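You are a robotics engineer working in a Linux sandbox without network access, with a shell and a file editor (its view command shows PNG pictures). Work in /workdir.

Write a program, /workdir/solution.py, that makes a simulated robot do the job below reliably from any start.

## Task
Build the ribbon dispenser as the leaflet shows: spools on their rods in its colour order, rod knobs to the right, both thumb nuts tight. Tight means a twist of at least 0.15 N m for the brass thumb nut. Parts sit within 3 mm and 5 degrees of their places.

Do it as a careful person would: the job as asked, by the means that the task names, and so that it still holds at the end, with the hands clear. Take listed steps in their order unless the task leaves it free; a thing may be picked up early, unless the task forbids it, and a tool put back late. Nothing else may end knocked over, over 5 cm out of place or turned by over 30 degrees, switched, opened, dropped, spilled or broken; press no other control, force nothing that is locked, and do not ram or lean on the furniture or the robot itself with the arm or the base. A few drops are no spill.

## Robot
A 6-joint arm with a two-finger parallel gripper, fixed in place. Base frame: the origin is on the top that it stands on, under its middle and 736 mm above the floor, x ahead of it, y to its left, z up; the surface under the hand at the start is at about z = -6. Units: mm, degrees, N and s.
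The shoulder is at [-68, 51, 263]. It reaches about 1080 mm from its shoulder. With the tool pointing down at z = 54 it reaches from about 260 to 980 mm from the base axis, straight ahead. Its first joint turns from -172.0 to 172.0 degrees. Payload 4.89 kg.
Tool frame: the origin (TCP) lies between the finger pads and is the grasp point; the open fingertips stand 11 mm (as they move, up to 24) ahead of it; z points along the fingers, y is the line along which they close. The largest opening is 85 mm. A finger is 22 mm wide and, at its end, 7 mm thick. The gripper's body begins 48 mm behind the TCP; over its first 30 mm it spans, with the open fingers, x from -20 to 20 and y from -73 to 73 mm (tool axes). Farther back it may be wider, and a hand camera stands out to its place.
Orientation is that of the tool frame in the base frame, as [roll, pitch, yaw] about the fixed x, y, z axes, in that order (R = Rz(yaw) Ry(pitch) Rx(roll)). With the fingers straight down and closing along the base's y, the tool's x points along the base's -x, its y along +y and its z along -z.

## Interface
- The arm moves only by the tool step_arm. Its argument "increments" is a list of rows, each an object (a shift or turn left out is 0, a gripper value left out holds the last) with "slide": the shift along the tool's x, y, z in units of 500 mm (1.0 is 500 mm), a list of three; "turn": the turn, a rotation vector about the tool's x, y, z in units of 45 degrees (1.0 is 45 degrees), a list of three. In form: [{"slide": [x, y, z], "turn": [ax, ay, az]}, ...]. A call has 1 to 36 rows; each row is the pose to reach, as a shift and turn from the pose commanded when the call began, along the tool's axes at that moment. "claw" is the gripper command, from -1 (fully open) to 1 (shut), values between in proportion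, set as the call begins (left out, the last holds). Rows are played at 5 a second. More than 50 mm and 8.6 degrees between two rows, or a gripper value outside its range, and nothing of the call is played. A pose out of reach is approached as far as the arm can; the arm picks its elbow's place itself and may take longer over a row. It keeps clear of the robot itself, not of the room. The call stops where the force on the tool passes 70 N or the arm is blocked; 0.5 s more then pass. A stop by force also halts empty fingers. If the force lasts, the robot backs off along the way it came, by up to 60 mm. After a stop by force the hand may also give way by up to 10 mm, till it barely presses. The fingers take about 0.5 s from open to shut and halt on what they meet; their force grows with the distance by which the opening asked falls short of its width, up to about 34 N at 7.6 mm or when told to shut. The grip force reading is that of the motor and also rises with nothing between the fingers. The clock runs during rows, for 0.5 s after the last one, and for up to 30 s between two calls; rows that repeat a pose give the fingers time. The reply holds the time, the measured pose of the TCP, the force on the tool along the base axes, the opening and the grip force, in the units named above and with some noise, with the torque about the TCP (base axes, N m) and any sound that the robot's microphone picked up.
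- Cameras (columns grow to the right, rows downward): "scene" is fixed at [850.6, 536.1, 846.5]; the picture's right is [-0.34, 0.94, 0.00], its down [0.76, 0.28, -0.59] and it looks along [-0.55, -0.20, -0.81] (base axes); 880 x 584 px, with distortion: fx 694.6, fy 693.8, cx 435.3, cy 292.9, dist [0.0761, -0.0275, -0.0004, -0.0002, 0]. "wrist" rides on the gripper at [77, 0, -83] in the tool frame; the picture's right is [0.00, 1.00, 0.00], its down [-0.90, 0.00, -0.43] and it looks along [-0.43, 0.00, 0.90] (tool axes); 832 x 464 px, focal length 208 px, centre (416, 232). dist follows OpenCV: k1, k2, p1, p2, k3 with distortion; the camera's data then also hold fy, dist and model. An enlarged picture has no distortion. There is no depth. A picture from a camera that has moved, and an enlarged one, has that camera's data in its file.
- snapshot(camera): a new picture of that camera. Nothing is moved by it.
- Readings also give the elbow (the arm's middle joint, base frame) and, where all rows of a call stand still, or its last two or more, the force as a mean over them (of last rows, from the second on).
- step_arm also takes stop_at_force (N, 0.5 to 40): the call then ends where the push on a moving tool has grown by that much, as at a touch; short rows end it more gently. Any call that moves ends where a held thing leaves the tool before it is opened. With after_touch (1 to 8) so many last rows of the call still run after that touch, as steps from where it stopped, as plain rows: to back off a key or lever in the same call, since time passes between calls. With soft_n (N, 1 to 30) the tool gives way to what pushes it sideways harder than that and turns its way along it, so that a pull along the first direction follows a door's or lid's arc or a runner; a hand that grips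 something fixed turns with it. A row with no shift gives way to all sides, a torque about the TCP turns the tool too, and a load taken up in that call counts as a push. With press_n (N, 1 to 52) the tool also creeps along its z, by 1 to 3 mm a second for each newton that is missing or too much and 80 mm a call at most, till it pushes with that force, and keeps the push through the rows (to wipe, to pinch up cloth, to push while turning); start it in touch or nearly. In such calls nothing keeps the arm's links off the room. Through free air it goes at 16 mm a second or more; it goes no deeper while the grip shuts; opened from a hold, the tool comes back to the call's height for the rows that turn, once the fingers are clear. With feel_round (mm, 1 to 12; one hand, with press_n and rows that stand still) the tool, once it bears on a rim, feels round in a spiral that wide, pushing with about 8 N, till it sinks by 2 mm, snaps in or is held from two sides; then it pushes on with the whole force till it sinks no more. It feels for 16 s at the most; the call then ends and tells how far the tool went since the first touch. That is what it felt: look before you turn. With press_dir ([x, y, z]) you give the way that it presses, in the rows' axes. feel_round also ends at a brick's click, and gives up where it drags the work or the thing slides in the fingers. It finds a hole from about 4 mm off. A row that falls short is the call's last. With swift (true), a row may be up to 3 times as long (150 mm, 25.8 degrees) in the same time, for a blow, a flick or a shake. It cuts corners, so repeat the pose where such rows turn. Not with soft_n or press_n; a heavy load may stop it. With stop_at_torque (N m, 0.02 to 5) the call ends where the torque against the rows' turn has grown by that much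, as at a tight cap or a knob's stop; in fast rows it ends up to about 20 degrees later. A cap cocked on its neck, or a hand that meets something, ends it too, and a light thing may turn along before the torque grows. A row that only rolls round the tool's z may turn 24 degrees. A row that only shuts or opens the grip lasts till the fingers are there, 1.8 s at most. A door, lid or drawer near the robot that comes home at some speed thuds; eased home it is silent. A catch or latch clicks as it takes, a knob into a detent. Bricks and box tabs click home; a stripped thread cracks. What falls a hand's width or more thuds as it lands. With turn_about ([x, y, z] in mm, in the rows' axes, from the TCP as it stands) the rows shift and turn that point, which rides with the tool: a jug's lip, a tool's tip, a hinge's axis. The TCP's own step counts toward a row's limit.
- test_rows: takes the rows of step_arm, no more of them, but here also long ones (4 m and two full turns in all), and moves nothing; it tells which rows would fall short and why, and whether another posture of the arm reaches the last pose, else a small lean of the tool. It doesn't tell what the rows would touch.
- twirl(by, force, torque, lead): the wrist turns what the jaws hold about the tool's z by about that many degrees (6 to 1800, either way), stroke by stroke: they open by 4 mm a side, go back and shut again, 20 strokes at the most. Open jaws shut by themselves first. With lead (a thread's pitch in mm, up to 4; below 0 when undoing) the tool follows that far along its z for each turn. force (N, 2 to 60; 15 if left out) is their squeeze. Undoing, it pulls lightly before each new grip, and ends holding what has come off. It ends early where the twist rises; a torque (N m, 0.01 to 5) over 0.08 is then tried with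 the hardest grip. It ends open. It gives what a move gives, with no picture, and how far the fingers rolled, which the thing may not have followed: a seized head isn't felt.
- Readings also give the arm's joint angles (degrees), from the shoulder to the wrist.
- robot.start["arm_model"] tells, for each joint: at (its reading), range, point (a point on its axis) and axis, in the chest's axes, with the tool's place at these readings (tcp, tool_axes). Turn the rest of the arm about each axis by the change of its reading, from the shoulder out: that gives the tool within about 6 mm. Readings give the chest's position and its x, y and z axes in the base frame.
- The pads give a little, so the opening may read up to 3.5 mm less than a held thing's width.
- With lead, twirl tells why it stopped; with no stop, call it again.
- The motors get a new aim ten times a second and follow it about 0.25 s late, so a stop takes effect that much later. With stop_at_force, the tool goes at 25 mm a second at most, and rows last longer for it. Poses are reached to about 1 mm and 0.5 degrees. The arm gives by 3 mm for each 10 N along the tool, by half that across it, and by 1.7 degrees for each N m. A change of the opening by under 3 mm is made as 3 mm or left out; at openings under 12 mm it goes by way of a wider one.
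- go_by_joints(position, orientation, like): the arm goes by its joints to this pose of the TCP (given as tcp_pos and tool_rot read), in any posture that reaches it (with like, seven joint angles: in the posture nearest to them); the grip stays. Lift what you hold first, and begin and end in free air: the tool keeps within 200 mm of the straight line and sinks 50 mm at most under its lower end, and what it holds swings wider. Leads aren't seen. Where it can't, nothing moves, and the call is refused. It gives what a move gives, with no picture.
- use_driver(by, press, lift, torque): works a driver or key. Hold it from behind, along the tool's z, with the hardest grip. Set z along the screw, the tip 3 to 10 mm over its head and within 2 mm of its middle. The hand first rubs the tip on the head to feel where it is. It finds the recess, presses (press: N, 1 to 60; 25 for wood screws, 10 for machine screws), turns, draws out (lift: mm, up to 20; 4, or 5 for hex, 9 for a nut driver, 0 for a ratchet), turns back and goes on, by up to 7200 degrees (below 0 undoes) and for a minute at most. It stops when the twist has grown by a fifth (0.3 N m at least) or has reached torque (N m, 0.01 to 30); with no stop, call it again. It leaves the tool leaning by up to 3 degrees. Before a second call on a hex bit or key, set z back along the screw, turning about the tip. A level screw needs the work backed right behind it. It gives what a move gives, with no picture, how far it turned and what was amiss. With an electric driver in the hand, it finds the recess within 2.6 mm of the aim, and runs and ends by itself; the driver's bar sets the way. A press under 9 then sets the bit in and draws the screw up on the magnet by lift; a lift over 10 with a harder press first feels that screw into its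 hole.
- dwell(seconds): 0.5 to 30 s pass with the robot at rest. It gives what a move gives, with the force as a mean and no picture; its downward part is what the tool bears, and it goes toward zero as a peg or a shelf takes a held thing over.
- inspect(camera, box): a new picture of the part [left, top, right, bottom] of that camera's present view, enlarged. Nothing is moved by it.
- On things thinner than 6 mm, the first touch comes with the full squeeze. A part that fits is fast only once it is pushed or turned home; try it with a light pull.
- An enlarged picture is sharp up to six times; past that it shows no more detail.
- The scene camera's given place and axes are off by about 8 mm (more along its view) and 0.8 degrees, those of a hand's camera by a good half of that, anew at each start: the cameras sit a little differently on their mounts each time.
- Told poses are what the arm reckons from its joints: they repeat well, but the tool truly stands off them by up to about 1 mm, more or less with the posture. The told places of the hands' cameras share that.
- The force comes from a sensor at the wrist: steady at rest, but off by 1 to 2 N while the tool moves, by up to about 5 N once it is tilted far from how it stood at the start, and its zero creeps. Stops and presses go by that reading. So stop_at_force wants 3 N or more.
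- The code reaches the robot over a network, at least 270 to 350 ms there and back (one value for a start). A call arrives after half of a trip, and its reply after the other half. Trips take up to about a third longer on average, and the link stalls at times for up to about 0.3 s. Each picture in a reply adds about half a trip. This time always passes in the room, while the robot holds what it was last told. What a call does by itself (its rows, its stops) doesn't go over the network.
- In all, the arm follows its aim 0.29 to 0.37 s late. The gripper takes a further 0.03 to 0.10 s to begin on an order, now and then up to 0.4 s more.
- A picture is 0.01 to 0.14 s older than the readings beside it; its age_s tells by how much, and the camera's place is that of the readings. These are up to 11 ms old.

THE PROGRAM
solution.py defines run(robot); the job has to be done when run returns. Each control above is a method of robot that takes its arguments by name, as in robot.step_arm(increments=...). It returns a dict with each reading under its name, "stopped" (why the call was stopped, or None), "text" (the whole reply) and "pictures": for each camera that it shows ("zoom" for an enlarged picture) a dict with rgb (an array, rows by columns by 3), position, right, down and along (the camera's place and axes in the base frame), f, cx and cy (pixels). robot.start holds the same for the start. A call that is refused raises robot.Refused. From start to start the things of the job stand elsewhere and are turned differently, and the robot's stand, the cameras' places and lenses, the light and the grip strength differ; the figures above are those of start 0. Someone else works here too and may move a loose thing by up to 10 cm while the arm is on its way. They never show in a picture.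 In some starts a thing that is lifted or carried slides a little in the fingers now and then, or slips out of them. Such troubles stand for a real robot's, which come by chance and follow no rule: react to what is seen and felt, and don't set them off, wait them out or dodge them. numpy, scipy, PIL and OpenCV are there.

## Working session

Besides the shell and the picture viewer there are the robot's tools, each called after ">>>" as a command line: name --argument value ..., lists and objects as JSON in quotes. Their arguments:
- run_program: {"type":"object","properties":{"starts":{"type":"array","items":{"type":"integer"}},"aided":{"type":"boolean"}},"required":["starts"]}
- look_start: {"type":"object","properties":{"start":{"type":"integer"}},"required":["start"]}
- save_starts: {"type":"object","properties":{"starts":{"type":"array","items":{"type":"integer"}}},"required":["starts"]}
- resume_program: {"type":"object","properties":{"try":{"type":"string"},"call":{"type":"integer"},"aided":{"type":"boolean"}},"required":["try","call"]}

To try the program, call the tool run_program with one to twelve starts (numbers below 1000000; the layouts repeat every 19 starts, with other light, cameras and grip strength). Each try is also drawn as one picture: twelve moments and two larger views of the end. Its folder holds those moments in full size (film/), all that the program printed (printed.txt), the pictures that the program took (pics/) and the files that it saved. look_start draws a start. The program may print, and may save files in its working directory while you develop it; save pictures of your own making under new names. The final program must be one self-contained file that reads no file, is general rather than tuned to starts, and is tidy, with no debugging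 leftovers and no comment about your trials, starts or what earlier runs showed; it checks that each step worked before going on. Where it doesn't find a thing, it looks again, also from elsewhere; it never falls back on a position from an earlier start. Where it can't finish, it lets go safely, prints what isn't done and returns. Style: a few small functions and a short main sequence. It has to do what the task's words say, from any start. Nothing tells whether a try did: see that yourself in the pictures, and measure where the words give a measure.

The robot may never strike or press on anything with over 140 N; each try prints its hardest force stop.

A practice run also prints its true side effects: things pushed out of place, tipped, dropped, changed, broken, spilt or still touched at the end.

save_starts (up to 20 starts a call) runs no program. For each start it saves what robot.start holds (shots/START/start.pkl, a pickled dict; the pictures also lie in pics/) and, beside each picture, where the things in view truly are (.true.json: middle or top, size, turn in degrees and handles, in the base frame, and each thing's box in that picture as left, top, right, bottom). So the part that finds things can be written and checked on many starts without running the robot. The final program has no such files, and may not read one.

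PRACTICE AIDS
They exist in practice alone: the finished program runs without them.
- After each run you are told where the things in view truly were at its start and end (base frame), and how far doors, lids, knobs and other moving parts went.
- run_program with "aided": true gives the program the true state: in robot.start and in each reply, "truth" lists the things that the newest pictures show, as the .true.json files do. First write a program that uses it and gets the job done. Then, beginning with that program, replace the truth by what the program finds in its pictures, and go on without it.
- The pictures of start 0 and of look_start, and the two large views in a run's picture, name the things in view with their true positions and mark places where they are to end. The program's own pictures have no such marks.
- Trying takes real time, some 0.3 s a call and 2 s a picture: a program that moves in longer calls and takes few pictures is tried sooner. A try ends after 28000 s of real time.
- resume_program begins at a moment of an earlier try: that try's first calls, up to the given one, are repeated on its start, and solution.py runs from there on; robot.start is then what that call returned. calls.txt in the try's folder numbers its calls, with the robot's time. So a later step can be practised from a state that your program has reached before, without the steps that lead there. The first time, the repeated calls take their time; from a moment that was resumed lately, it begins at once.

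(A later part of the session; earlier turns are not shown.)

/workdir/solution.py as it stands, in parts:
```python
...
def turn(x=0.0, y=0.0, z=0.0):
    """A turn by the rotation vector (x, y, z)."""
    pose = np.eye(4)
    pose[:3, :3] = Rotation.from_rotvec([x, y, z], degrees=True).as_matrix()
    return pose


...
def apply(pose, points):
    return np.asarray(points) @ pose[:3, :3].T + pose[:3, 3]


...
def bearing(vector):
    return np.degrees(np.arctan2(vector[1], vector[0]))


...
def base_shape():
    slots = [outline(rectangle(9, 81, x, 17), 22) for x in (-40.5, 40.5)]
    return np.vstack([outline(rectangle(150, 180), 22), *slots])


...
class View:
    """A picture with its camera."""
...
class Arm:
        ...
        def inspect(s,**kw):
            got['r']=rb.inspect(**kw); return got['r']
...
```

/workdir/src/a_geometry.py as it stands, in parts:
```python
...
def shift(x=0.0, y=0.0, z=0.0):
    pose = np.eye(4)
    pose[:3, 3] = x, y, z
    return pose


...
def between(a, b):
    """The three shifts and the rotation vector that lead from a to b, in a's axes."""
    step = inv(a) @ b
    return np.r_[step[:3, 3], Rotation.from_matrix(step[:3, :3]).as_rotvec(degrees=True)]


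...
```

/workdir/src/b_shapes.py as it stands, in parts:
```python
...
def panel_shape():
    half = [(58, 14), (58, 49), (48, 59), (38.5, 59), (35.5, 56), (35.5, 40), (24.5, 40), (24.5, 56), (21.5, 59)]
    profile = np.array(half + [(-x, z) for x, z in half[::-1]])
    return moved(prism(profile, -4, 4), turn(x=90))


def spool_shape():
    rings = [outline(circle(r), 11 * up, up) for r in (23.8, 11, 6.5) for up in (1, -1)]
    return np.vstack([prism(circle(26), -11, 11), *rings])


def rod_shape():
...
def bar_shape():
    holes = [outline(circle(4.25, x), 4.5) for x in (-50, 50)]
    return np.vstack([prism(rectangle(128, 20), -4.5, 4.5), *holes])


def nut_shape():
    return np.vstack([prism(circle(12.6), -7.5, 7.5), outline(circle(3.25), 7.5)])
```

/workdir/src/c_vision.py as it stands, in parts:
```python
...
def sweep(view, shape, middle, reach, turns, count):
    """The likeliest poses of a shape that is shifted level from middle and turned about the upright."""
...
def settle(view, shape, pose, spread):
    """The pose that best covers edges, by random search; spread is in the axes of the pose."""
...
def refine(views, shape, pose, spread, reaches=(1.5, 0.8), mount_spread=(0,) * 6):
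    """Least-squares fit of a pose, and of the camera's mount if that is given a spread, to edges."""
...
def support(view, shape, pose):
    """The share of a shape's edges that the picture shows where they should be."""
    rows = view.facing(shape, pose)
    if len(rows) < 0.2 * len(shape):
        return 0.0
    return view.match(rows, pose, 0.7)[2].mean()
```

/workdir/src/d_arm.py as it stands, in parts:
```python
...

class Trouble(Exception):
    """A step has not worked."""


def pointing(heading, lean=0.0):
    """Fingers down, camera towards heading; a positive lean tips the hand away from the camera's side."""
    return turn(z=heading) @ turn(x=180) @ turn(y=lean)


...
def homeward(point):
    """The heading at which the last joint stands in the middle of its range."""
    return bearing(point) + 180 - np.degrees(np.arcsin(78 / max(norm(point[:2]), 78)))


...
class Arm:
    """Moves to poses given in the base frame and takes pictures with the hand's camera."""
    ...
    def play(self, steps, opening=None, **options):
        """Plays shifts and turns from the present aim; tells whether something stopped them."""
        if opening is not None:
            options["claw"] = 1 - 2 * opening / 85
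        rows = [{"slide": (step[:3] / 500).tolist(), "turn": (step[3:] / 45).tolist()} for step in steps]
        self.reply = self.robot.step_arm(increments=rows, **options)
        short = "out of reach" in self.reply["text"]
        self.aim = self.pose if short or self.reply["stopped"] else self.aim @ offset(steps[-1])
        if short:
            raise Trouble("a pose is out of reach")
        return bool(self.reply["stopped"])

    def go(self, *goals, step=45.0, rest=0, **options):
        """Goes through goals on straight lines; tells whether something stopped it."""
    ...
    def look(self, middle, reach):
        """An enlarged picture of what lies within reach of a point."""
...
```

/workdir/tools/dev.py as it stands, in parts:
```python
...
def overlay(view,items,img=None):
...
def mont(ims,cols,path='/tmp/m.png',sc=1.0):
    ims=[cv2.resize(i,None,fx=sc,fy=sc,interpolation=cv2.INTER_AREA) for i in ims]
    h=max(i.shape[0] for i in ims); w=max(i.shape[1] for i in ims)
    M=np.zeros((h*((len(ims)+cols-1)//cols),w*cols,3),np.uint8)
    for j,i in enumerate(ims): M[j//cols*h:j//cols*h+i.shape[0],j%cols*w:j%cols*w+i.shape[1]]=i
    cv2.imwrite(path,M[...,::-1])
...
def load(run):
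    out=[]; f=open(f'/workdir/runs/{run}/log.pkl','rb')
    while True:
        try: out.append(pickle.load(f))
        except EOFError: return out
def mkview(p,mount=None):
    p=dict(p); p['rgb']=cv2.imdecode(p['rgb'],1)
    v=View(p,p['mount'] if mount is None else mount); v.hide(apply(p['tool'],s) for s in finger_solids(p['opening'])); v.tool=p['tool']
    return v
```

View /tmp/m.png

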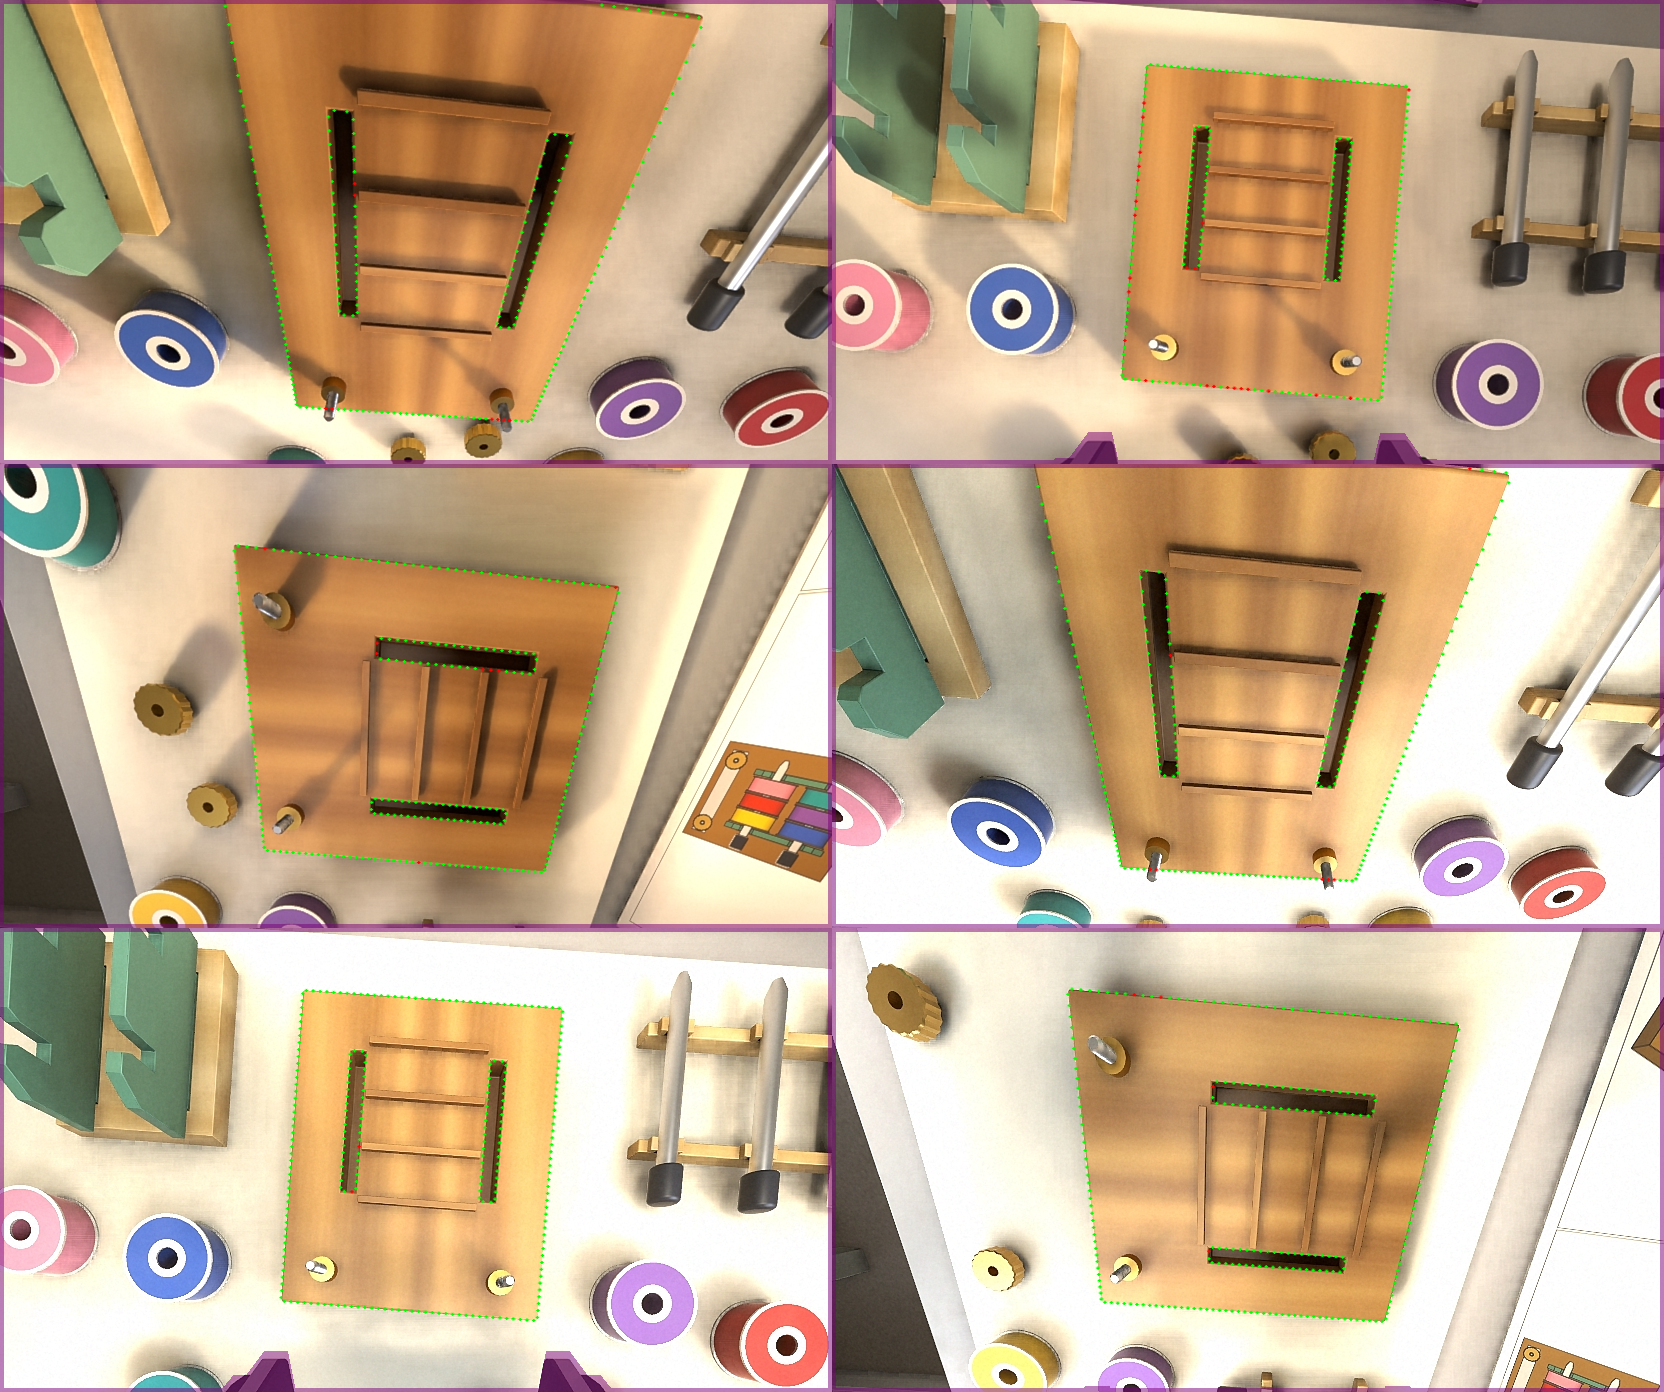

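```bash
cd /workdir && cat > /tmp/t3.py <<'E'
exec(open('/workdir/tools/dev.py').read())
CAL=pickle.load(open('/tmp/cal.pkl','rb')); ims=[]
K={'panel':(panel_shape(),2,range(0,180,4)),'spool':(spool_shape(),11,(0,)),'rod':(rod_shape(),17,range(0,360,4)),'bar':(bar_shape(),16.5,range(0,180,4)),'nut':(nut_shape(),7.5,(0,))}
for s in (9,16):
    L=load(f'015_start{s}'); m,T=CAL[s]; T=T@shift(z=0.7)
    for p,(x,y) in zip(L[5:],((-170,-40),(0,-100),(170,-40))):
        v=mkview(p,m); items=[]
        for k,(S,z,turns) in K.items():
            t=time.time(); out=[]
            for q in sweep(v,S,T@shift(x,y,z),190,turns,5):
                a=2*(len(turns)>1)
                q=settle(v,S,q,(2,2,.5,0,0,a)); q=refine([v],S,q,(2,2,.5,0,0,a)); u=support(v,S,q)
                d=between(T,q); out.append(f'{u:.2f}({d[0]:.0f},{d[1]:.0f},{d[5]:.0f})')
                if u>.5: items.append((S,q))
            print(s,k,f'{time.time()-t:.1f}',*out)
        ims.append(overlay(v,items))
mont([ims[i] for i in (0,2,4,5)],2)
E
python3 /tmp/t3.py
```

```text
9 panel 0.4 0.42(-85,12,91) 0.42(-54,-2,89) 0.36(-54,22,90) 0.46(-88,-14,90) 0.36(-54,16,89)
9 spool 0.3 0.96(-230,-60,-0) 0.85(-156,-46,-0) 0.18(-245,-51,-0) 0.22(-173,92,-0) 0.29(-174,25,-0)
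9 rod 0.4 0.49(-79,-3,-90) 0.68(-78,19,91) 0.56(-78,-25,-91) 0.62(-39,22,-91) 0.59(-143,69,90)
9 bar 0.3 0.43(-62,4,90) 0.43(-63,26,90) 0.33(-85,-22,90) 0.36(-85,-15,90) 0.39(-134,122,0)
9 nut 0.2 0.87(-29,-120,-0) 0.28(-157,-45,-0) 0.33(-235,-62,-0) 0.44(-7,-13,-0) 0.35(-12,48,-0)
9 panel 0.3 0.29(125,25,87) 0.34(-36,3,90) 0.42(-35,-18,91) 0.55(37,5,89) 0.86(10,-96,-0)
9 spool 0.3 0.84(-156,-46,-0) 0.88(-229,-60,-0) 0.86(135,-160,-0) 0.68(-159,-207,-0) 0.74(140,-75,-0)
9 rod 0.3 0.54(-42,10,91) 0.42(-82,-6,-88) 0.67(41,12,90) 0.35(192,-196,-0) 0.31(-54,-197,2)
9 bar 0.3 0.31(-53,-210,-0) 0.35(-69,-211,-0) 0.28(-25,-211,-0) 0.34(165,-210,0) 0.31(149,-210,0)
9 nut 0.2 1.00(-29,-119,-0) 0.92(35,-150,-0) 0.22(140,-160,-0) 0.22(-160,-46,-0) 0.39(-232,-61,-0)
9 panel 0.3 0.26(90,11,90) 0.28(56,22,90) 0.39(51,-89,0) 0.23(206,118,-0) 0.34(90,-19,90)
9 spool 0.2 0.98(135,-159,-0) 0.91(140,-75,-0) 0.83(235,-75,-0) 0.35(222,38,-0) 0.31(174,39,-0)
9 rod 0.3 0.69(186,141,0) 0.49(-44,22,-91) 0.49(78,-3,-90) 0.48(79,19,-92) 0.44(39,-95,-180)
9 bar 0.3 0.73(256,56,90) 0.42(2,-100,-1) 0.34(44,-100,0) 0.41(135,70,92) 0.35(61,27,90)
9 nut 0.2 0.87(34,-150,-0) 0.22(134,-164,-0) 0.29(236,-74,-0) 0.33(139,-74,-0) 0.39(11,49,-0)
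16 panel 0.3 0.36(-88,-21,90) 0.40(-55,-1,90) 0.31(-54,16,90) 0.34(-82,13,81) 0.76(-145,62,90)
16 spool 0.2 0.96(-230,-60,0) 0.85(-133,-92,0) 0.27(-174,25,0) 0.22(-173,108,0) 0.69(-132,-205,0)
16 rod 0.4 0.33(-80,-15,-88) 0.51(-69,8,89) 0.56(-38,22,-91) 0.33(-69,-7,-94) 0.51(-145,70,89)
16 bar 0.3 0.42(-62,26,90) 0.38(-132,122,0) 0.38(-62,-12,90) 0.40(-62,-26,90) 0.38(-63,3,90)
16 nut 0.2 0.83(-14,-148,0) 0.36(-132,-92,0) 0.31(-231,-60,0) 0.50(17,49,0) 0.37(-7,-12,0)
16 panel 0.3 0.54(-1,-99,-0) 0.45(8,-99,-0) 0.21(127,26,86) 0.18(-195,-186,8) 0.45(37,0,90)
16 spool 0.3 0.89(97,-174,0) 0.80(-133,-92,0) 0.73(140,-75,0) 0.58(-132,-203,0) 0.32(171,37,0)
16 rod 0.4 0.47(6,-97,179) 0.75(145,50,90) 0.28(-29,-198,2) 0.29(-162,-5,180) 0.27(-83,-8,-88)
16 bar 0.3 0.29(131,-211,-0) 0.29(49,-211,-0) 0.55(-127,64,90) 0.27(136,-211,-0) 0.29(29,-211,0)
16 nut 0.2 1.00(-13,-149,0) 0.29(145,-75,0) 0.27(101,-177,0) 1.00(35,-151,0) 0.27(-138,-92,0)
16 panel 0.3 0.60(148,53,92) 0.30(90,5,90) 0.26(89,18,99) 0.43(14,-91,0) 0.28(56,23,90)
16 spool 0.3 0.96(97,-174,0) 0.99(140,-75,0) 0.86(235,-75,0) 0.27(171,32,0) 0.20(221,32,0)
16 rod 0.4 0.70(144,50,90) 0.45(78,-23,90) 0.76(200,50,90) 0.45(78,10,90) 0.30(22,-102,-3)
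16 bar 0.4 0.74(255,56,90) 0.33(-12,-100,0) 0.43(255,38,90) 0.36(16,-100,0) 0.35(25,-100,0)
16 nut 0.2 0.83(35,-150,0) 0.85(-13,-148,0) 0.24(95,-178,0) 0.38(236,-74,0) 0.31(140,-74,0)
```

View /tmp/m.png

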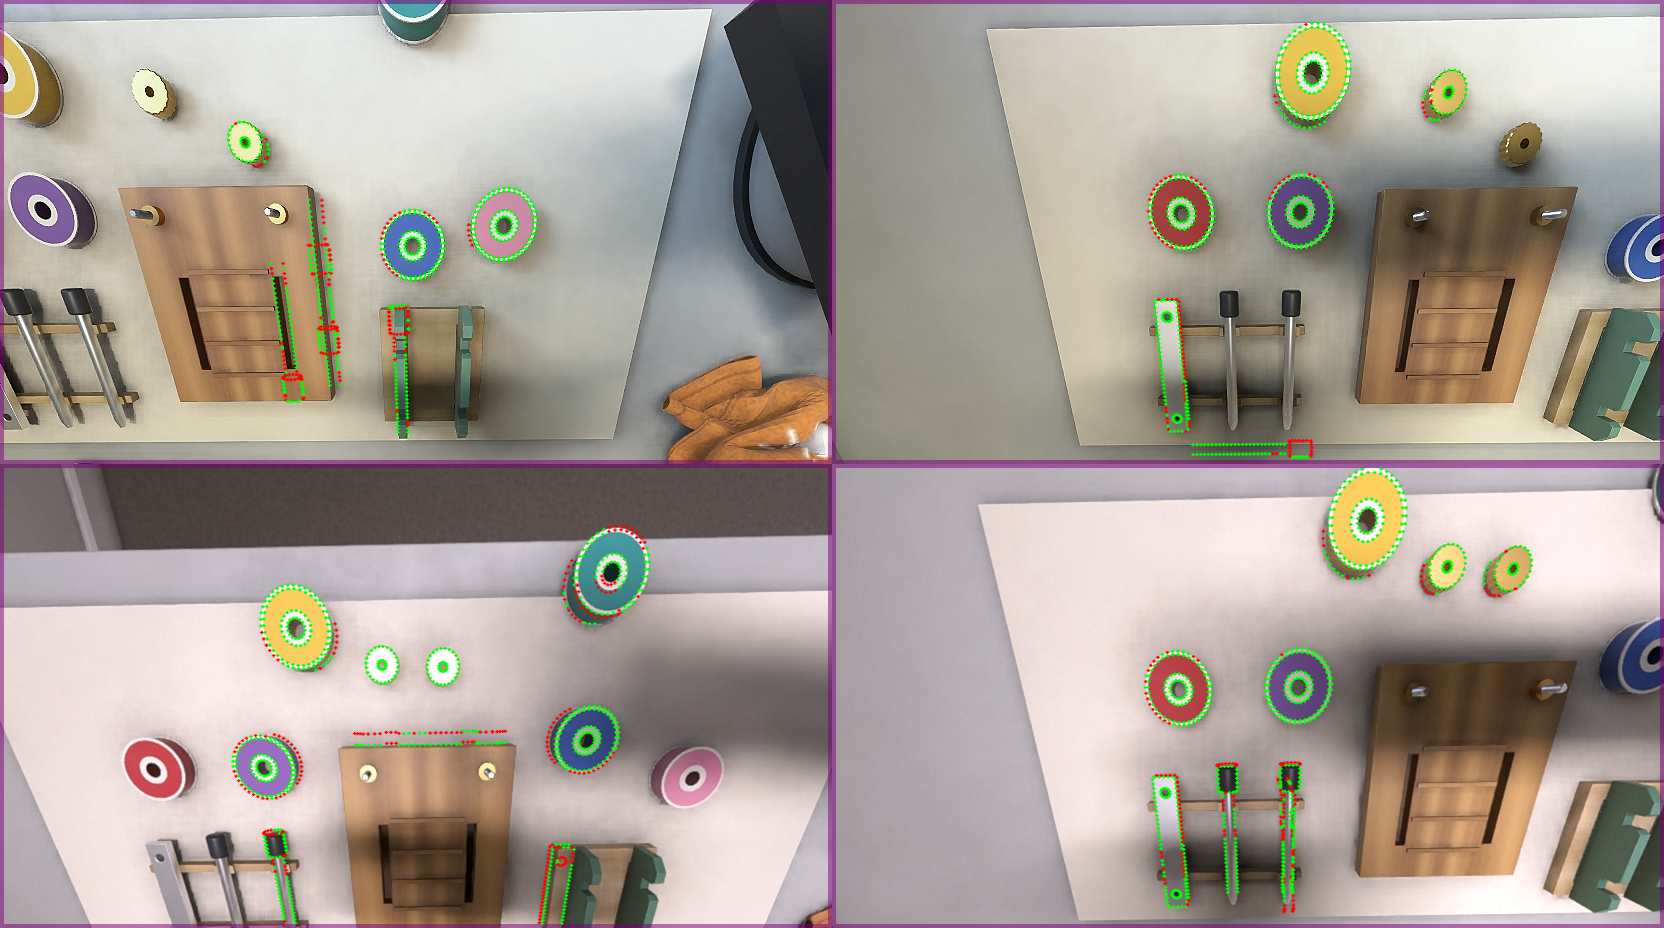

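```bash
cd /workdir && python3 - <<'E'
import re
p='src/d_arm.py'; s=open(p).read()
s=s.replace('''    return bearing(point) + 180 - np.degrees(np.arcsin(78 / max(norm(point[:2]), 78)))''','''    outward = point[:2] - FIRST_AXIS
    return bearing(outward) + 180 - np.degrees(np.arcsin(WRIST_OFFSET / max(norm(outward), WRIST_OFFSET)))''')
s=s.replace('''class Trouble(''','''FIRST_AXIS, WRIST_OFFSET = np.array([60.0, 0.0]), 134.0


class Trouble(''')
s=s.replace('raise Trouble("a pose is out of reach")','raise Trouble(self.reply["text"][self.reply["text"].index("out of reach"):])')
open(p,'w').write(s)
E
cat > /tmp/run.py <<'E'
def run(robot):
    arm=Arm(robot); B=base_shape()
    h,w=robot.start['pictures']['scene']['rgb'].shape[:2]
    v=View(robot.inspect(camera='scene',box=[0,0,w,h])['pictures']['zoom'])
    q=sweep(v,B,shift(400,0,0),600,range(0,360,4),1)[0]
    q=settle(v,B,q,(5,5,6,0,0,2))
    c=q[:3,3]+(0,0,22); home=homeward(c)
    def gaze(p,head,lean,d,x=65): return shift(*p)@pointing(head,lean)@shift(-x,0,83-d)
    first=gaze(c,home-90,0,210)
    arm.go(shift(z=380-arm.aim[2,3])@arm.aim, shift(z=380-first[2,3])@first)
    for dh,lean in ((-90,0),(-90,35),(0,0),(90,35),(90,0)):
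        arm.go(gaze(c,home+dh,lean,200,40-lean*.6),rest=2); arm.look(c,130)
    yaw=bearing(q[:,0])
    for x,y in ((-190,-40),(0,-100),(190,-40)):
        p=apply(q,(x,y,20)); arm.go(gaze(p,homeward(p),15,320,10),rest=2); arm.look(p,170)
    seen=set()
    for t in sorted(robot.start['truth'],key=lambda t:-apply(inv(q),t['centre'])[0]):
        n=t['name']; p=np.array(t['centre'],float)
        if n in seen: continue
        seen.add(n)
        if 'panel' in n: g=shift(*p+(0,0,29))@pointing(yaw+270); o=30; r=75; p=p+(0,0,20)
        elif 'rod' in n: g=shift(*p)@turn(z=yaw+90)@shift(-57)@pointing(0,20)@shift(z=-15); o=32; r=85
        elif 'bar' in n: g=shift(*p+(0,0,18))@pointing(yaw+270); o=34; r=80
        elif 'nut' in n: g=shift(*p+(0,0,22))@pointing(homeward(p)); o=45; r=40
        elif n.split()[0] in ('teal','yellow','pink'): g=shift(*p+(0,0,15))@pointing(homeward(p),45); o=72; r=55
        else: continue
        arm.go(shift(z=max(0,130-arm.aim[2,3]))@arm.aim,shift(z=130-g[2,3])@g,shift(z=60)@g,opening=o,rest=2); arm.look(p,r)
E
cat src/[a-x]_*.py /tmp/run.py > solution.py
```

```text
(no output)
```

>>> run_program --starts '[2,3,5,11,13,15,16,18]' --aided true

```text
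start 2: the program ran to its end; ended at 75 s after 33 calls; force stops 0; side effects: none; picture: runs/016_start2/film.png
truly, at the start (base frame, mm): green side panel middle [134.0, 360.0, 36.0], turned 43.0 degrees; green side panel middle [174.0, 397.0, 36.0], turned 43.0 degrees; spool rod middle [391.0, 588.0, 22.0], turned -137.0 degrees; spool rod middle [431.0, 626.0, 22.0], turned -137.0 degrees; pink ribbon spool middle [194.0, 252.0, 16.0], turned 43.0 degrees; red ribbon spool middle [543.0, 558.0, 16.0], turned 43.0 degrees; yellow ribbon spool middle [503.0, 417.0, 16.0], turned 154.0 degrees; teal ribbon spool middle [294.0, 173.0, 16.0], turned -9.0 degrees; purple ribbon spool middle [474.0, 494.0, 16.0], turned 43.0 degrees; blue ribbon spool middle [275.0, 291.0, 16.0], turned 18.0 degrees; guide bar middle [469.0, 667.0, 21.0], turned 133.0 degrees; brass thumb nut middle [372.0, 333.0, 12.0], turned -105.0 degrees; brass thumb nut middle [443.0, 333.0, 12.0], turned -145.0 degrees; cream work board middle [338.0, 434.0, 10.0], turned 43.0 degrees; dispenser base middle [321.0, 453.0, 30.0], turned 43.0 degrees
truly, at the end (base frame, mm): green side panel middle [134.0, 360.0, 36.0], turned 43.0 degrees; green side panel middle [174.0, 397.0, 36.0], turned 43.0 degrees; spool rod middle [391.0, 588.0, 22.0], turned -137.0 degrees; spool rod middle [431.0, 626.0, 22.0], turned -137.0 degrees; pink ribbon spool middle [194.0, 252.0, 16.0], turned 43.0 degrees; red ribbon spool middle [543.0, 558.0, 16.0], turned 43.0 degrees; yellow ribbon spool middle [560.0, 467.0, 16.0], turned 162.0 degrees; teal ribbon spool middle [294.0, 173.0, 16.0], turned -9.0 degrees; purple ribbon spool middle [474.0, 494.0, 16.0], turned 43.0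 degrees; blue ribbon spool middle [275.0, 291.0, 16.0], turned 18.0 degrees; guide bar middle [469.0, 667.0, 21.0], turned 133.0 degrees; brass thumb nut middle [372.0, 333.0, 12.0], turned -105.0 degrees; brass thumb nut middle [443.0, 333.0, 12.0], turned -145.0 degrees; cream work board middle [338.0, 434.0, 10.0], turned 43.0 degrees; dispenser base middle [321.0, 453.0, 30.0], turned 43.0 degrees; orange t-shirt middle [-171.0, 215.0, 29.0], its own corners (two of the hem, then the upper outer ends) [[-156.0, 248.0, 5.0], [-177.0, 232.0, 0.0], [-271.0, 238.0, 0.0], [-81.0, 160.0, 0.0]], the middle of its top edge [-191.0, 172.0, 1.0], 21% lying open

start 3: the program ran to its end; ended at 76 s after 33 calls; force stops 0; side effects: none; picture: runs/016_start3/film.png
truly, at the start (base frame, mm): green side panel middle [330.0, 178.0, 36.0], turned 3.0 degrees; green side panel middle [385.0, 181.0, 36.0], turned 3.0 degrees; spool rod middle [674.0, 186.0, 21.0], turned -177.0 degrees; spool rod middle [729.0, 188.0, 21.0], turned -177.0 degrees; pink ribbon spool middle [305.0, 57.0, 15.0], turned 3.0 degrees; red ribbon spool middle [771.0, 64.0, 15.0], turned 3.0 degrees; yellow ribbon spool middle [675.0, -25.0, 15.0], turned 3.0 degrees; teal ribbon spool middle [404.0, -55.0, 15.0], turned 42.0 degrees; purple ribbon spool middle [676.0, 60.0, 15.0], turned 3.0 degrees; blue ribbon spool middle [384.0, 77.0, 15.0], turned 168.0 degrees; guide bar middle [784.0, 195.0, 21.0], turned 93.0 degrees; brass thumb nut middle [504.0, -13.0, 12.0], turned -156.0 degrees; brass thumb nut middle [593.0, 12.0, 12.0], turned 175.0 degrees
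truly, at the end (base frame, mm): green side panel middle [330.0, 178.0, 36.0], turned 3.0 degrees; green side panel middle [385.0, 181.0, 36.0], turned 3.0 degrees; spool rod middle [674.0, 186.0, 21.0], turned -177.0 degrees; spool rod middle [729.0, 188.0, 21.0], turned -177.0 degrees; pink ribbon spool middle [305.0, 57.0, 15.0], turned 3.0 degrees; red ribbon spool middle [771.0, 64.0, 15.0], turned 3.0 degrees; yellow ribbon spool middle [675.0, -25.0, 15.0], turned 3.0 degrees; teal ribbon spool middle [404.0, -55.0, 15.0], turned 42.0 degrees; purple ribbon spool middle [676.0, 60.0, 15.0], turned 3.0 degrees; blue ribbon spool middle [384.0, 77.0, 15.0], turned 168.0 degrees; guide bar middle [784.0, 195.0, 21.0], turned 93.0 degrees; brass thumb nut middle [504.0, -13.0, 12.0], turned -156.0 degrees; brass thumb nut middle [593.0, 12.0, 12.0], turned 175.0 degrees; cream work board middle [534.0, 103.0, 9.0], turned 3.0 degrees; dispenser base middle [532.0, 128.0, 29.0], turned 3.0 degrees; orange t-shirt middle [4.0, 266.0, 29.0], its own corners (two of the hem, then the upper outer ends) [[37.0, 281.0, 5.0], [10.0, 283.0, 0.0], [-58.0, 348.0, -1.0], [37.0, 166.0, 0.0]], the middle of its top edge [-39.0, 245.0, 0.0], 21% lying open

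start 5: the program ran to its end; ended at 77 s after 33 calls; force stops 0; side effects: none; picture: runs/016_start5/film.png
truly, at the start (base frame, mm): green side panel middle [82.0, 374.0, 37.0], turned 48.0 degrees; green side panel middle [119.0, 415.0, 37.0], turned 48.0 degrees; spool rod middle [319.0, 624.0, 22.0], turned -132.0 degrees; spool rod middle [356.0, 664.0, 22.0], turned -132.0 degrees; pink ribbon spool middle [151.0, 271.0, 16.0], turned 48.0 degrees; red ribbon spool middle [458.0, 597.0, 16.0], turned 99.0 degrees; yellow ribbon spool middle [470.0, 475.0, 16.0], turned 48.0 degrees; teal ribbon spool middle [333.0, 267.0, 15.0], turned 37.0 degrees; purple ribbon spool middle [410.0, 536.0, 16.0], turned 48.0 degrees; blue ribbon spool middle [207.0, 342.0, 16.0], turned 48.0 degrees; guide bar middle [390.0, 708.0, 21.0], turned 138.0 degrees; brass thumb nut middle [289.0, 334.0, 12.0], turned -144.0 degrees; brass thumb nut middle [354.0, 388.0, 12.0], turned -178.0 degrees; leaflet middle [15.0, 648.0, 132.0], turned 43.0 degrees; dispenser base middle [260.0, 482.0, 30.0], turned 48.0 degrees; cream work board middle [279.0, 466.0, 10.0], turned 48.0 degrees
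truly, at the end (base frame, mm): green side panel middle [82.0, 374.0, 37.0], turned 48.0 degrees; green side panel middle [119.0, 415.0, 37.0], turned 48.0 degrees; spool rod middle [319.0, 624.0, 22.0], turned -132.0 degrees; pink ribbon spool middle [151.0, 271.0, 16.0], turned 48.0 degrees; red ribbon spool middle [458.0, 597.0, 16.0], turned 99.0 degrees; yellow ribbon spool middle [470.0, 475.0, 16.0], turned 48.0 degrees; teal ribbon spool middle [333.0, 267.0, 15.0], turned 37.0 degrees; purple ribbon spool middle [410.0, 536.0, 16.0], turned 48.0 degrees; blue ribbon spool middle [207.0, 342.0, 16.0], turned 48.0 degrees; brass thumb nut middle [289.0, 334.0, 12.0], turned -144.0 degrees; brass thumb nut middle [354.0, 388.0, 12.0], turned -178.0 degrees; cream work board middle [279.0, 466.0, 10.0], turned 48.0 degrees; dispenser base middle [260.0, 482.0, 30.0], turned 48.0 degrees; orange t-shirt middle [-210.0, 205.0, 29.0], its own corners (two of the hem, then the upper outer ends) [[-197.0, 239.0, 6.0], [-217.0, 221.0, 0.0], [-311.0, 219.0, 0.0], [-116.0, 157.0, 0.0]], the middle of its top edge [-226.0, 160.0, 1.0], 21% lying open; leaflet middle [15.0, 648.0, 132.0], turned 43.0 degrees

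start 11: the program ran to its end; ended at 76 s after 33 calls; force stops 0; side effects: none; picture: runs/016_start11/film.png
truly, at the start (base frame, mm): green side panel middle [76.0, 364.0, 36.0], turned 49.0 degrees; green side panel middle [113.0, 405.0, 36.0], turned 49.0 degrees; spool rod middle [311.0, 615.0, 22.0], turned -131.0 degrees; spool rod middle [347.0, 657.0, 22.0], turned -131.0 degrees; pink ribbon spool middle [146.0, 262.0, 16.0], turned 49.0 degrees; red ribbon spool middle [465.0, 600.0, 16.0], turned 49.0 degrees; yellow ribbon spool middle [463.0, 469.0, 16.0], turned 49.0 degrees; teal ribbon spool middle [327.0, 290.0, 16.0], turned 119.0 degrees; purple ribbon spool middle [403.0, 529.0, 16.0], turned 49.0 degrees; blue ribbon spool middle [202.0, 332.0, 16.0], turned 49.0 degrees; guide bar middle [381.0, 701.0, 21.0], turned 139.0 degrees; brass thumb nut middle [360.0, 378.0, 12.0], turned 1.0 degrees; brass thumb nut middle [381.0, 430.0, 12.0], turned -155.0 degrees; dispenser base middle [254.0, 474.0, 30.0], turned 49.0 degrees; cream work board middle [272.0, 457.0, 10.0], turned 49.0 degrees
truly, at the end (base frame, mm): green side panel middle [76.0, 364.0, 36.0], turned 49.0 degrees; green side panel middle [113.0, 405.0, 36.0], turned 49.0 degrees; spool rod middle [311.0, 615.0, 22.0], turned -131.0 degrees; spool rod middle [347.0, 657.0, 22.0], turned -131.0 degrees; pink ribbon spool middle [146.0, 262.0, 16.0], turned 49.0 degrees; red ribbon spool middle [465.0, 600.0, 16.0], turned 49.0 degrees; yellow ribbon spool middle [463.0, 469.0, 16.0], turned 49.0 degrees; teal ribbon spool middle [327.0, 290.0, 16.0], turned 119.0 degrees; purple ribbon spool middle [403.0, 529.0, 16.0], turned 49.0 degrees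; blue ribbon spool middle [202.0, 332.0, 16.0], turned 49.0 degrees; guide bar middle [381.0, 701.0, 21.0], turned 139.0 degrees; brass thumb nut middle [360.0, 378.0, 12.0], turned 1.0 degrees; brass thumb nut middle [381.0, 430.0, 12.0], turned -155.0 degrees; cream work board middle [272.0, 457.0, 10.0], turned 49.0 degrees; dispenser base middle [254.0, 474.0, 30.0], turned 49.0 degrees; leaflet middle [-7.0, 604.0, 131.0], turned 43.0 degrees

start 13: the program ran to its end; ended at 79 s after 33 calls; force stops 0; side effects: none; picture: runs/016_start13/film.png
truly, at the start (base frame, mm): green side panel middle [356.0, 150.0, 31.0], turned -2.0 degrees; green side panel middle [411.0, 148.0, 31.0], turned -2.0 degrees; spool rod middle [700.0, 127.0, 16.0], turned 178.0 degrees; spool rod middle [755.0, 125.0, 16.0], turned 178.0 degrees; pink ribbon spool middle [321.0, 31.0, 10.0], turned -2.0 degrees; red ribbon spool middle [757.0, 7.0, 10.0], turned 83.0 degrees; yellow ribbon spool middle [682.0, -83.0, 10.0], turned -2.0 degrees; teal ribbon spool middle [422.0, -60.0, 10.0], turned -175.0 degrees; purple ribbon spool middle [690.0, 2.0, 10.0], turned -2.0 degrees; blue ribbon spool middle [411.0, 32.0, 10.0], turned -2.0 degrees; guide bar middle [810.0, 127.0, 16.0], turned 88.0 degrees; brass thumb nut middle [561.0, -61.0, 7.0], turned 54.0 degrees; brass thumb nut middle [612.0, -63.0, 7.0], turned 38.0 degrees; leaflet middle [639.0, 344.0, 126.0], turned -1.0 degrees
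truly, at the end (base frame, mm): green side panel middle [356.0, 150.0, 31.0], turned -2.0 degrees; green side panel middle [411.0, 148.0, 31.0], turned -2.0 degrees; pink ribbon spool middle [321.0, 31.0, 10.0], turned -2.0 degrees; red ribbon spool middle [757.0, 7.0, 10.0], turned 83.0 degrees; yellow ribbon spool middle [682.0, -83.0, 10.0], turned -2.0 degrees; teal ribbon spool middle [422.0, -60.0, 10.0], turned -175.0 degrees; purple ribbon spool middle [690.0, 2.0, 10.0], turned -2.0 degrees; blue ribbon spool middle [411.0, 32.0, 10.0], turned -2.0 degrees; guide bar middle [810.0, 127.0, 16.0], turned 88.0 degrees; brass thumb nut middle [612.0, -63.0, 7.0], turned 38.0 degrees; cream work board middle [552.0, 57.0, 4.0], turned -2.0 degrees; dispenser base middle [553.0, 82.0, 24.0], turned -2.0 degrees; orange t-shirt middle [39.0, 265.0, 24.0], its own corners (two of the hem, then the upper outer ends) [[74.0, 277.0, 0.0], [47.0, 281.0, -6.0], [-15.0, 352.0, -6.0], [63.0, 162.0, -6.0]], the middle of its top edge [-5.0, 248.0, -5.0], 21% lying open; leaflet middle [639.0, 344.0, 126.0], turned -1.0 degrees

start 15: the program ran to its end; ended at 77 s after 33 calls; force stops 0; side effects: none; picture: runs/016_start15/film.png
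truly, at the start (base frame, mm): green side panel middle [337.0, 195.0, 34.0], turned 5.0 degrees; green side panel middle [392.0, 199.0, 34.0], turned 5.0 degrees; spool rod middle [681.0, 214.0, 20.0], turned -175.0 degrees; spool rod middle [736.0, 218.0, 20.0], turned -175.0 degrees; pink ribbon spool middle [317.0, 73.0, 14.0], turned 5.0 degrees; red ribbon spool middle [770.0, 74.0, 14.0], turned -176.0 degrees; yellow ribbon spool middle [689.0, 3.0, 14.0], turned 5.0 degrees; teal ribbon spool middle [438.0, -62.0, 12.0], turned 171.0 degrees; purple ribbon spool middle [687.0, 88.0, 14.0], turned 5.0 degrees; blue ribbon spool middle [398.0, 73.0, 14.0], turned -81.0 degrees; guide bar middle [791.0, 227.0, 19.0], turned 95.0 degrees; brass thumb nut middle [505.0, 15.0, 10.0], turned -133.0 degrees; brass thumb nut middle [624.0, -12.0, 10.0], turned 91.0 degrees; dispenser base middle [541.0, 151.0, 28.0], turned 5.0 degrees; cream work board middle [543.0, 126.0, 8.0], turned 5.0 degrees; leaflet middle [619.0, 435.0, 129.0], turned -1.0 degrees
truly, at the end (base frame, mm): green side panel middle [337.0, 195.0, 34.0], turned 5.0 degrees; green side panel middle [392.0, 199.0, 34.0], turned 5.0 degrees; spool rod middle [681.0, 214.0, 20.0], turned -175.0 degrees; spool rod middle [736.0, 218.0, 20.0], turned -175.0 degrees; pink ribbon spool middle [317.0, 73.0, 14.0], turned 5.0 degrees; red ribbon spool middle [770.0, 74.0, 14.0], turned -176.0 degrees; yellow ribbon spool middle [689.0, 3.0, 14.0], turned 5.0 degrees; teal ribbon spool middle [438.0, -62.0, 12.0], turned 171.0 degrees; purple ribbon spool middle [687.0, 88.0, 14.0], turned 5.0 degrees; blue ribbon spool middle [398.0, 73.0, 14.0], turned -81.0 degrees; guide bar middle [791.0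, 227.0, 19.0], turned 95.0 degrees; brass thumb nut middle [505.0, 15.0, 10.0], turned -133.0 degrees; brass thumb nut middle [624.0, -12.0, 10.0], turned 91.0 degrees; cream work board middle [543.0, 126.0, 8.0], turned 5.0 degrees; dispenser base middle [541.0, 151.0, 28.0], turned 5.0 degrees; orange t-shirt middle [8.0, 272.0, 27.0], its own corners (two of the hem, then the upper outer ends) [[41.0, 288.0, 3.0], [14.0, 289.0, -2.0], [-56.0, 352.0, -2.0], [44.0, 173.0, -2.0]], the middle of its top edge [-33.0, 250.0, -1.0], 21% lying open

start 16: the program ran to its end; ended at 75 s after 33 calls; force stops 0; side effects: none; picture: runs/016_start16/film.png
truly, at the start (base frame, mm): green side panel middle [352.0, 179.0, 36.0], turned -1.0 degrees; green side panel middle [407.0, 178.0, 36.0], turned -1.0 degrees; spool rod middle [696.0, 163.0, 21.0], turned 179.0 degrees; spool rod middle [751.0, 162.0, 21.0], turned 179.0 degrees; pink ribbon spool middle [319.0, 60.0, 15.0], turned -1.0 degrees; red ribbon spool middle [784.0, 35.0, 15.0], turned -1.0 degrees; yellow ribbon spool middle [644.0, -61.0, 15.0], turned 25.0 degrees; teal ribbon spool middle [415.0, -84.0, 14.0], turned 92.0 degrees; purple ribbon spool middle [689.0, 37.0, 15.0], turned -1.0 degrees; blue ribbon spool middle [416.0, 26.0, 15.0], turned -157.0 degrees; guide bar middle [807.0, 165.0, 21.0], turned 89.0 degrees; brass thumb nut middle [535.0, -32.0, 12.0], turned 159.0 degrees; brass thumb nut middle [583.0, -35.0, 12.0], turned -1.0 degrees; dispenser base middle [551.0, 115.0, 29.0], turned -1.0 degrees; cream work board middle [550.0, 90.0, 9.0], turned -1.0 degrees; leaflet middle [572.0, 403.0, 131.0], turned 1.0 degrees
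truly, at the end (base frame, mm): green side panel middle [352.0, 179.0, 36.0], turned -1.0 degrees; green side panel middle [407.0, 178.0, 36.0], turned -1.0 degrees; spool rod middle [696.0, 163.0, 21.0], turned 179.0 degrees; spool rod middle [751.0, 162.0, 21.0], turned 179.0 degrees; pink ribbon spool middle [319.0, 60.0, 15.0], turned -1.0 degrees; red ribbon spool middle [784.0, 35.0, 15.0], turned -1.0 degrees; yellow ribbon spool middle [644.0, -61.0, 15.0], turned 25.0 degrees; teal ribbon spool middle [415.0, -84.0, 14.0], turned 92.0 degrees; purple ribbon spool middle [689.0, 37.0, 15.0], turned -1.0 degrees; blue ribbon spool middle [416.0, 26.0, 15.0], turned -157.0 degrees; guide bar middle [807.0, 165.0, 21.0], turned 89.0 degrees; brass thumb nut middle [535.0, -32.0, 12.0], turned 159.0 degrees; brass thumb nut middle [583.0, -35.0, 12.0], turned -1.0 degrees; cream work board middle [550.0, 90.0, 9.0], turned -1.0 degrees; dispenser base middle [551.0, 115.0, 29.0], turned -1.0 degrees; orange t-shirt middle [33.0, 289.0, 29.0], its own corners (two of the hem, then the upper outer ends) [[67.0, 302.0, 5.0], [40.0, 305.0, 0.0], [-23.0, 375.0, -1.0], [59.0, 187.0, 0.0]], the middle of its top edge [-11.0, 272.0, 0.0], 21% lying open

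start 18: the program ran to its end; ended at 78 s after 33 calls; force stops 0; side effects: none; picture: runs/016_start18/film.png
truly, at the start (base frame, mm): green side panel middle [134.0, 352.0, 31.0], turned 40.0 degrees; green side panel middle [176.0, 388.0, 31.0], turned 40.0 degrees; spool rod middle [402.0, 568.0, 16.0], turned -140.0 degrees; spool rod middle [444.0, 604.0, 16.0], turned -140.0 degrees; pink ribbon spool middle [189.0, 242.0, 10.0], turned 40.0 degrees; red ribbon spool middle [552.0, 507.0, 10.0], turned 166.0 degrees; yellow ribbon spool middle [532.0, 402.0, 10.0], turned 40.0 degrees; teal ribbon spool middle [324.0, 223.0, 10.0], turned 35.0 degrees; purple ribbon spool middle [481.0, 470.0, 10.0], turned 40.0 degrees; blue ribbon spool middle [262.0, 290.0, 10.0], turned 177.0 degrees; guide bar middle [484.0, 643.0, 16.0], turned 130.0 degrees; brass thumb nut middle [387.0, 260.0, 7.0], turned 52.0 degrees; brass thumb nut middle [475.0, 356.0, 7.0], turned -73.0 degrees; cream work board middle [342.0, 417.0, 4.0], turned 40.0 degrees; dispenser base middle [325.0, 436.0, 24.0], turned 40.0 degrees
truly, at the end (base frame, mm): green side panel middle [134.0, 352.0, 31.0], turned 40.0 degrees; green side panel middle [176.0, 388.0, 31.0], turned 40.0 degrees; spool rod middle [402.0, 568.0, 16.0], turned -140.0 degrees; spool rod middle [444.0, 604.0, 16.0], turned -140.0 degrees; pink ribbon spool middle [189.0, 242.0, 10.0], turned 40.0 degrees; red ribbon spool middle [552.0, 507.0, 10.0], turned 166.0 degrees; yellow ribbon spool middle [532.0, 402.0, 10.0], turned 40.0 degrees; teal ribbon spool middle [324.0, 223.0, 10.0], turned 35.0 degrees; purple ribbon spool middle [481.0, 470.0, 10.0], turned 40.0 degrees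; blue ribbon spool middle [262.0, 290.0, 10.0], turned 177.0 degrees; guide bar middle [484.0, 643.0, 16.0], turned 130.0 degrees; brass thumb nut middle [387.0, 260.0, 7.0], turned 52.0 degrees; brass thumb nut middle [475.0, 356.0, 7.0], turned -73.0 degrees; cream work board middle [342.0, 417.0, 4.0], turned 40.0 degrees; dispenser base middle [325.0, 436.0, 24.0], turned 40.0 degrees; orange t-shirt middle [-177.0, 223.0, 24.0], its own corners (two of the hem, then the upper outer ends) [[-160.0, 255.0, 0.0], [-183.0, 240.0, -5.0], [-276.0, 251.0, -6.0], [-90.0, 164.0, -5.0]], the middle of its top edge [-199.0, 181.0, -5.0], 21% lying open
```

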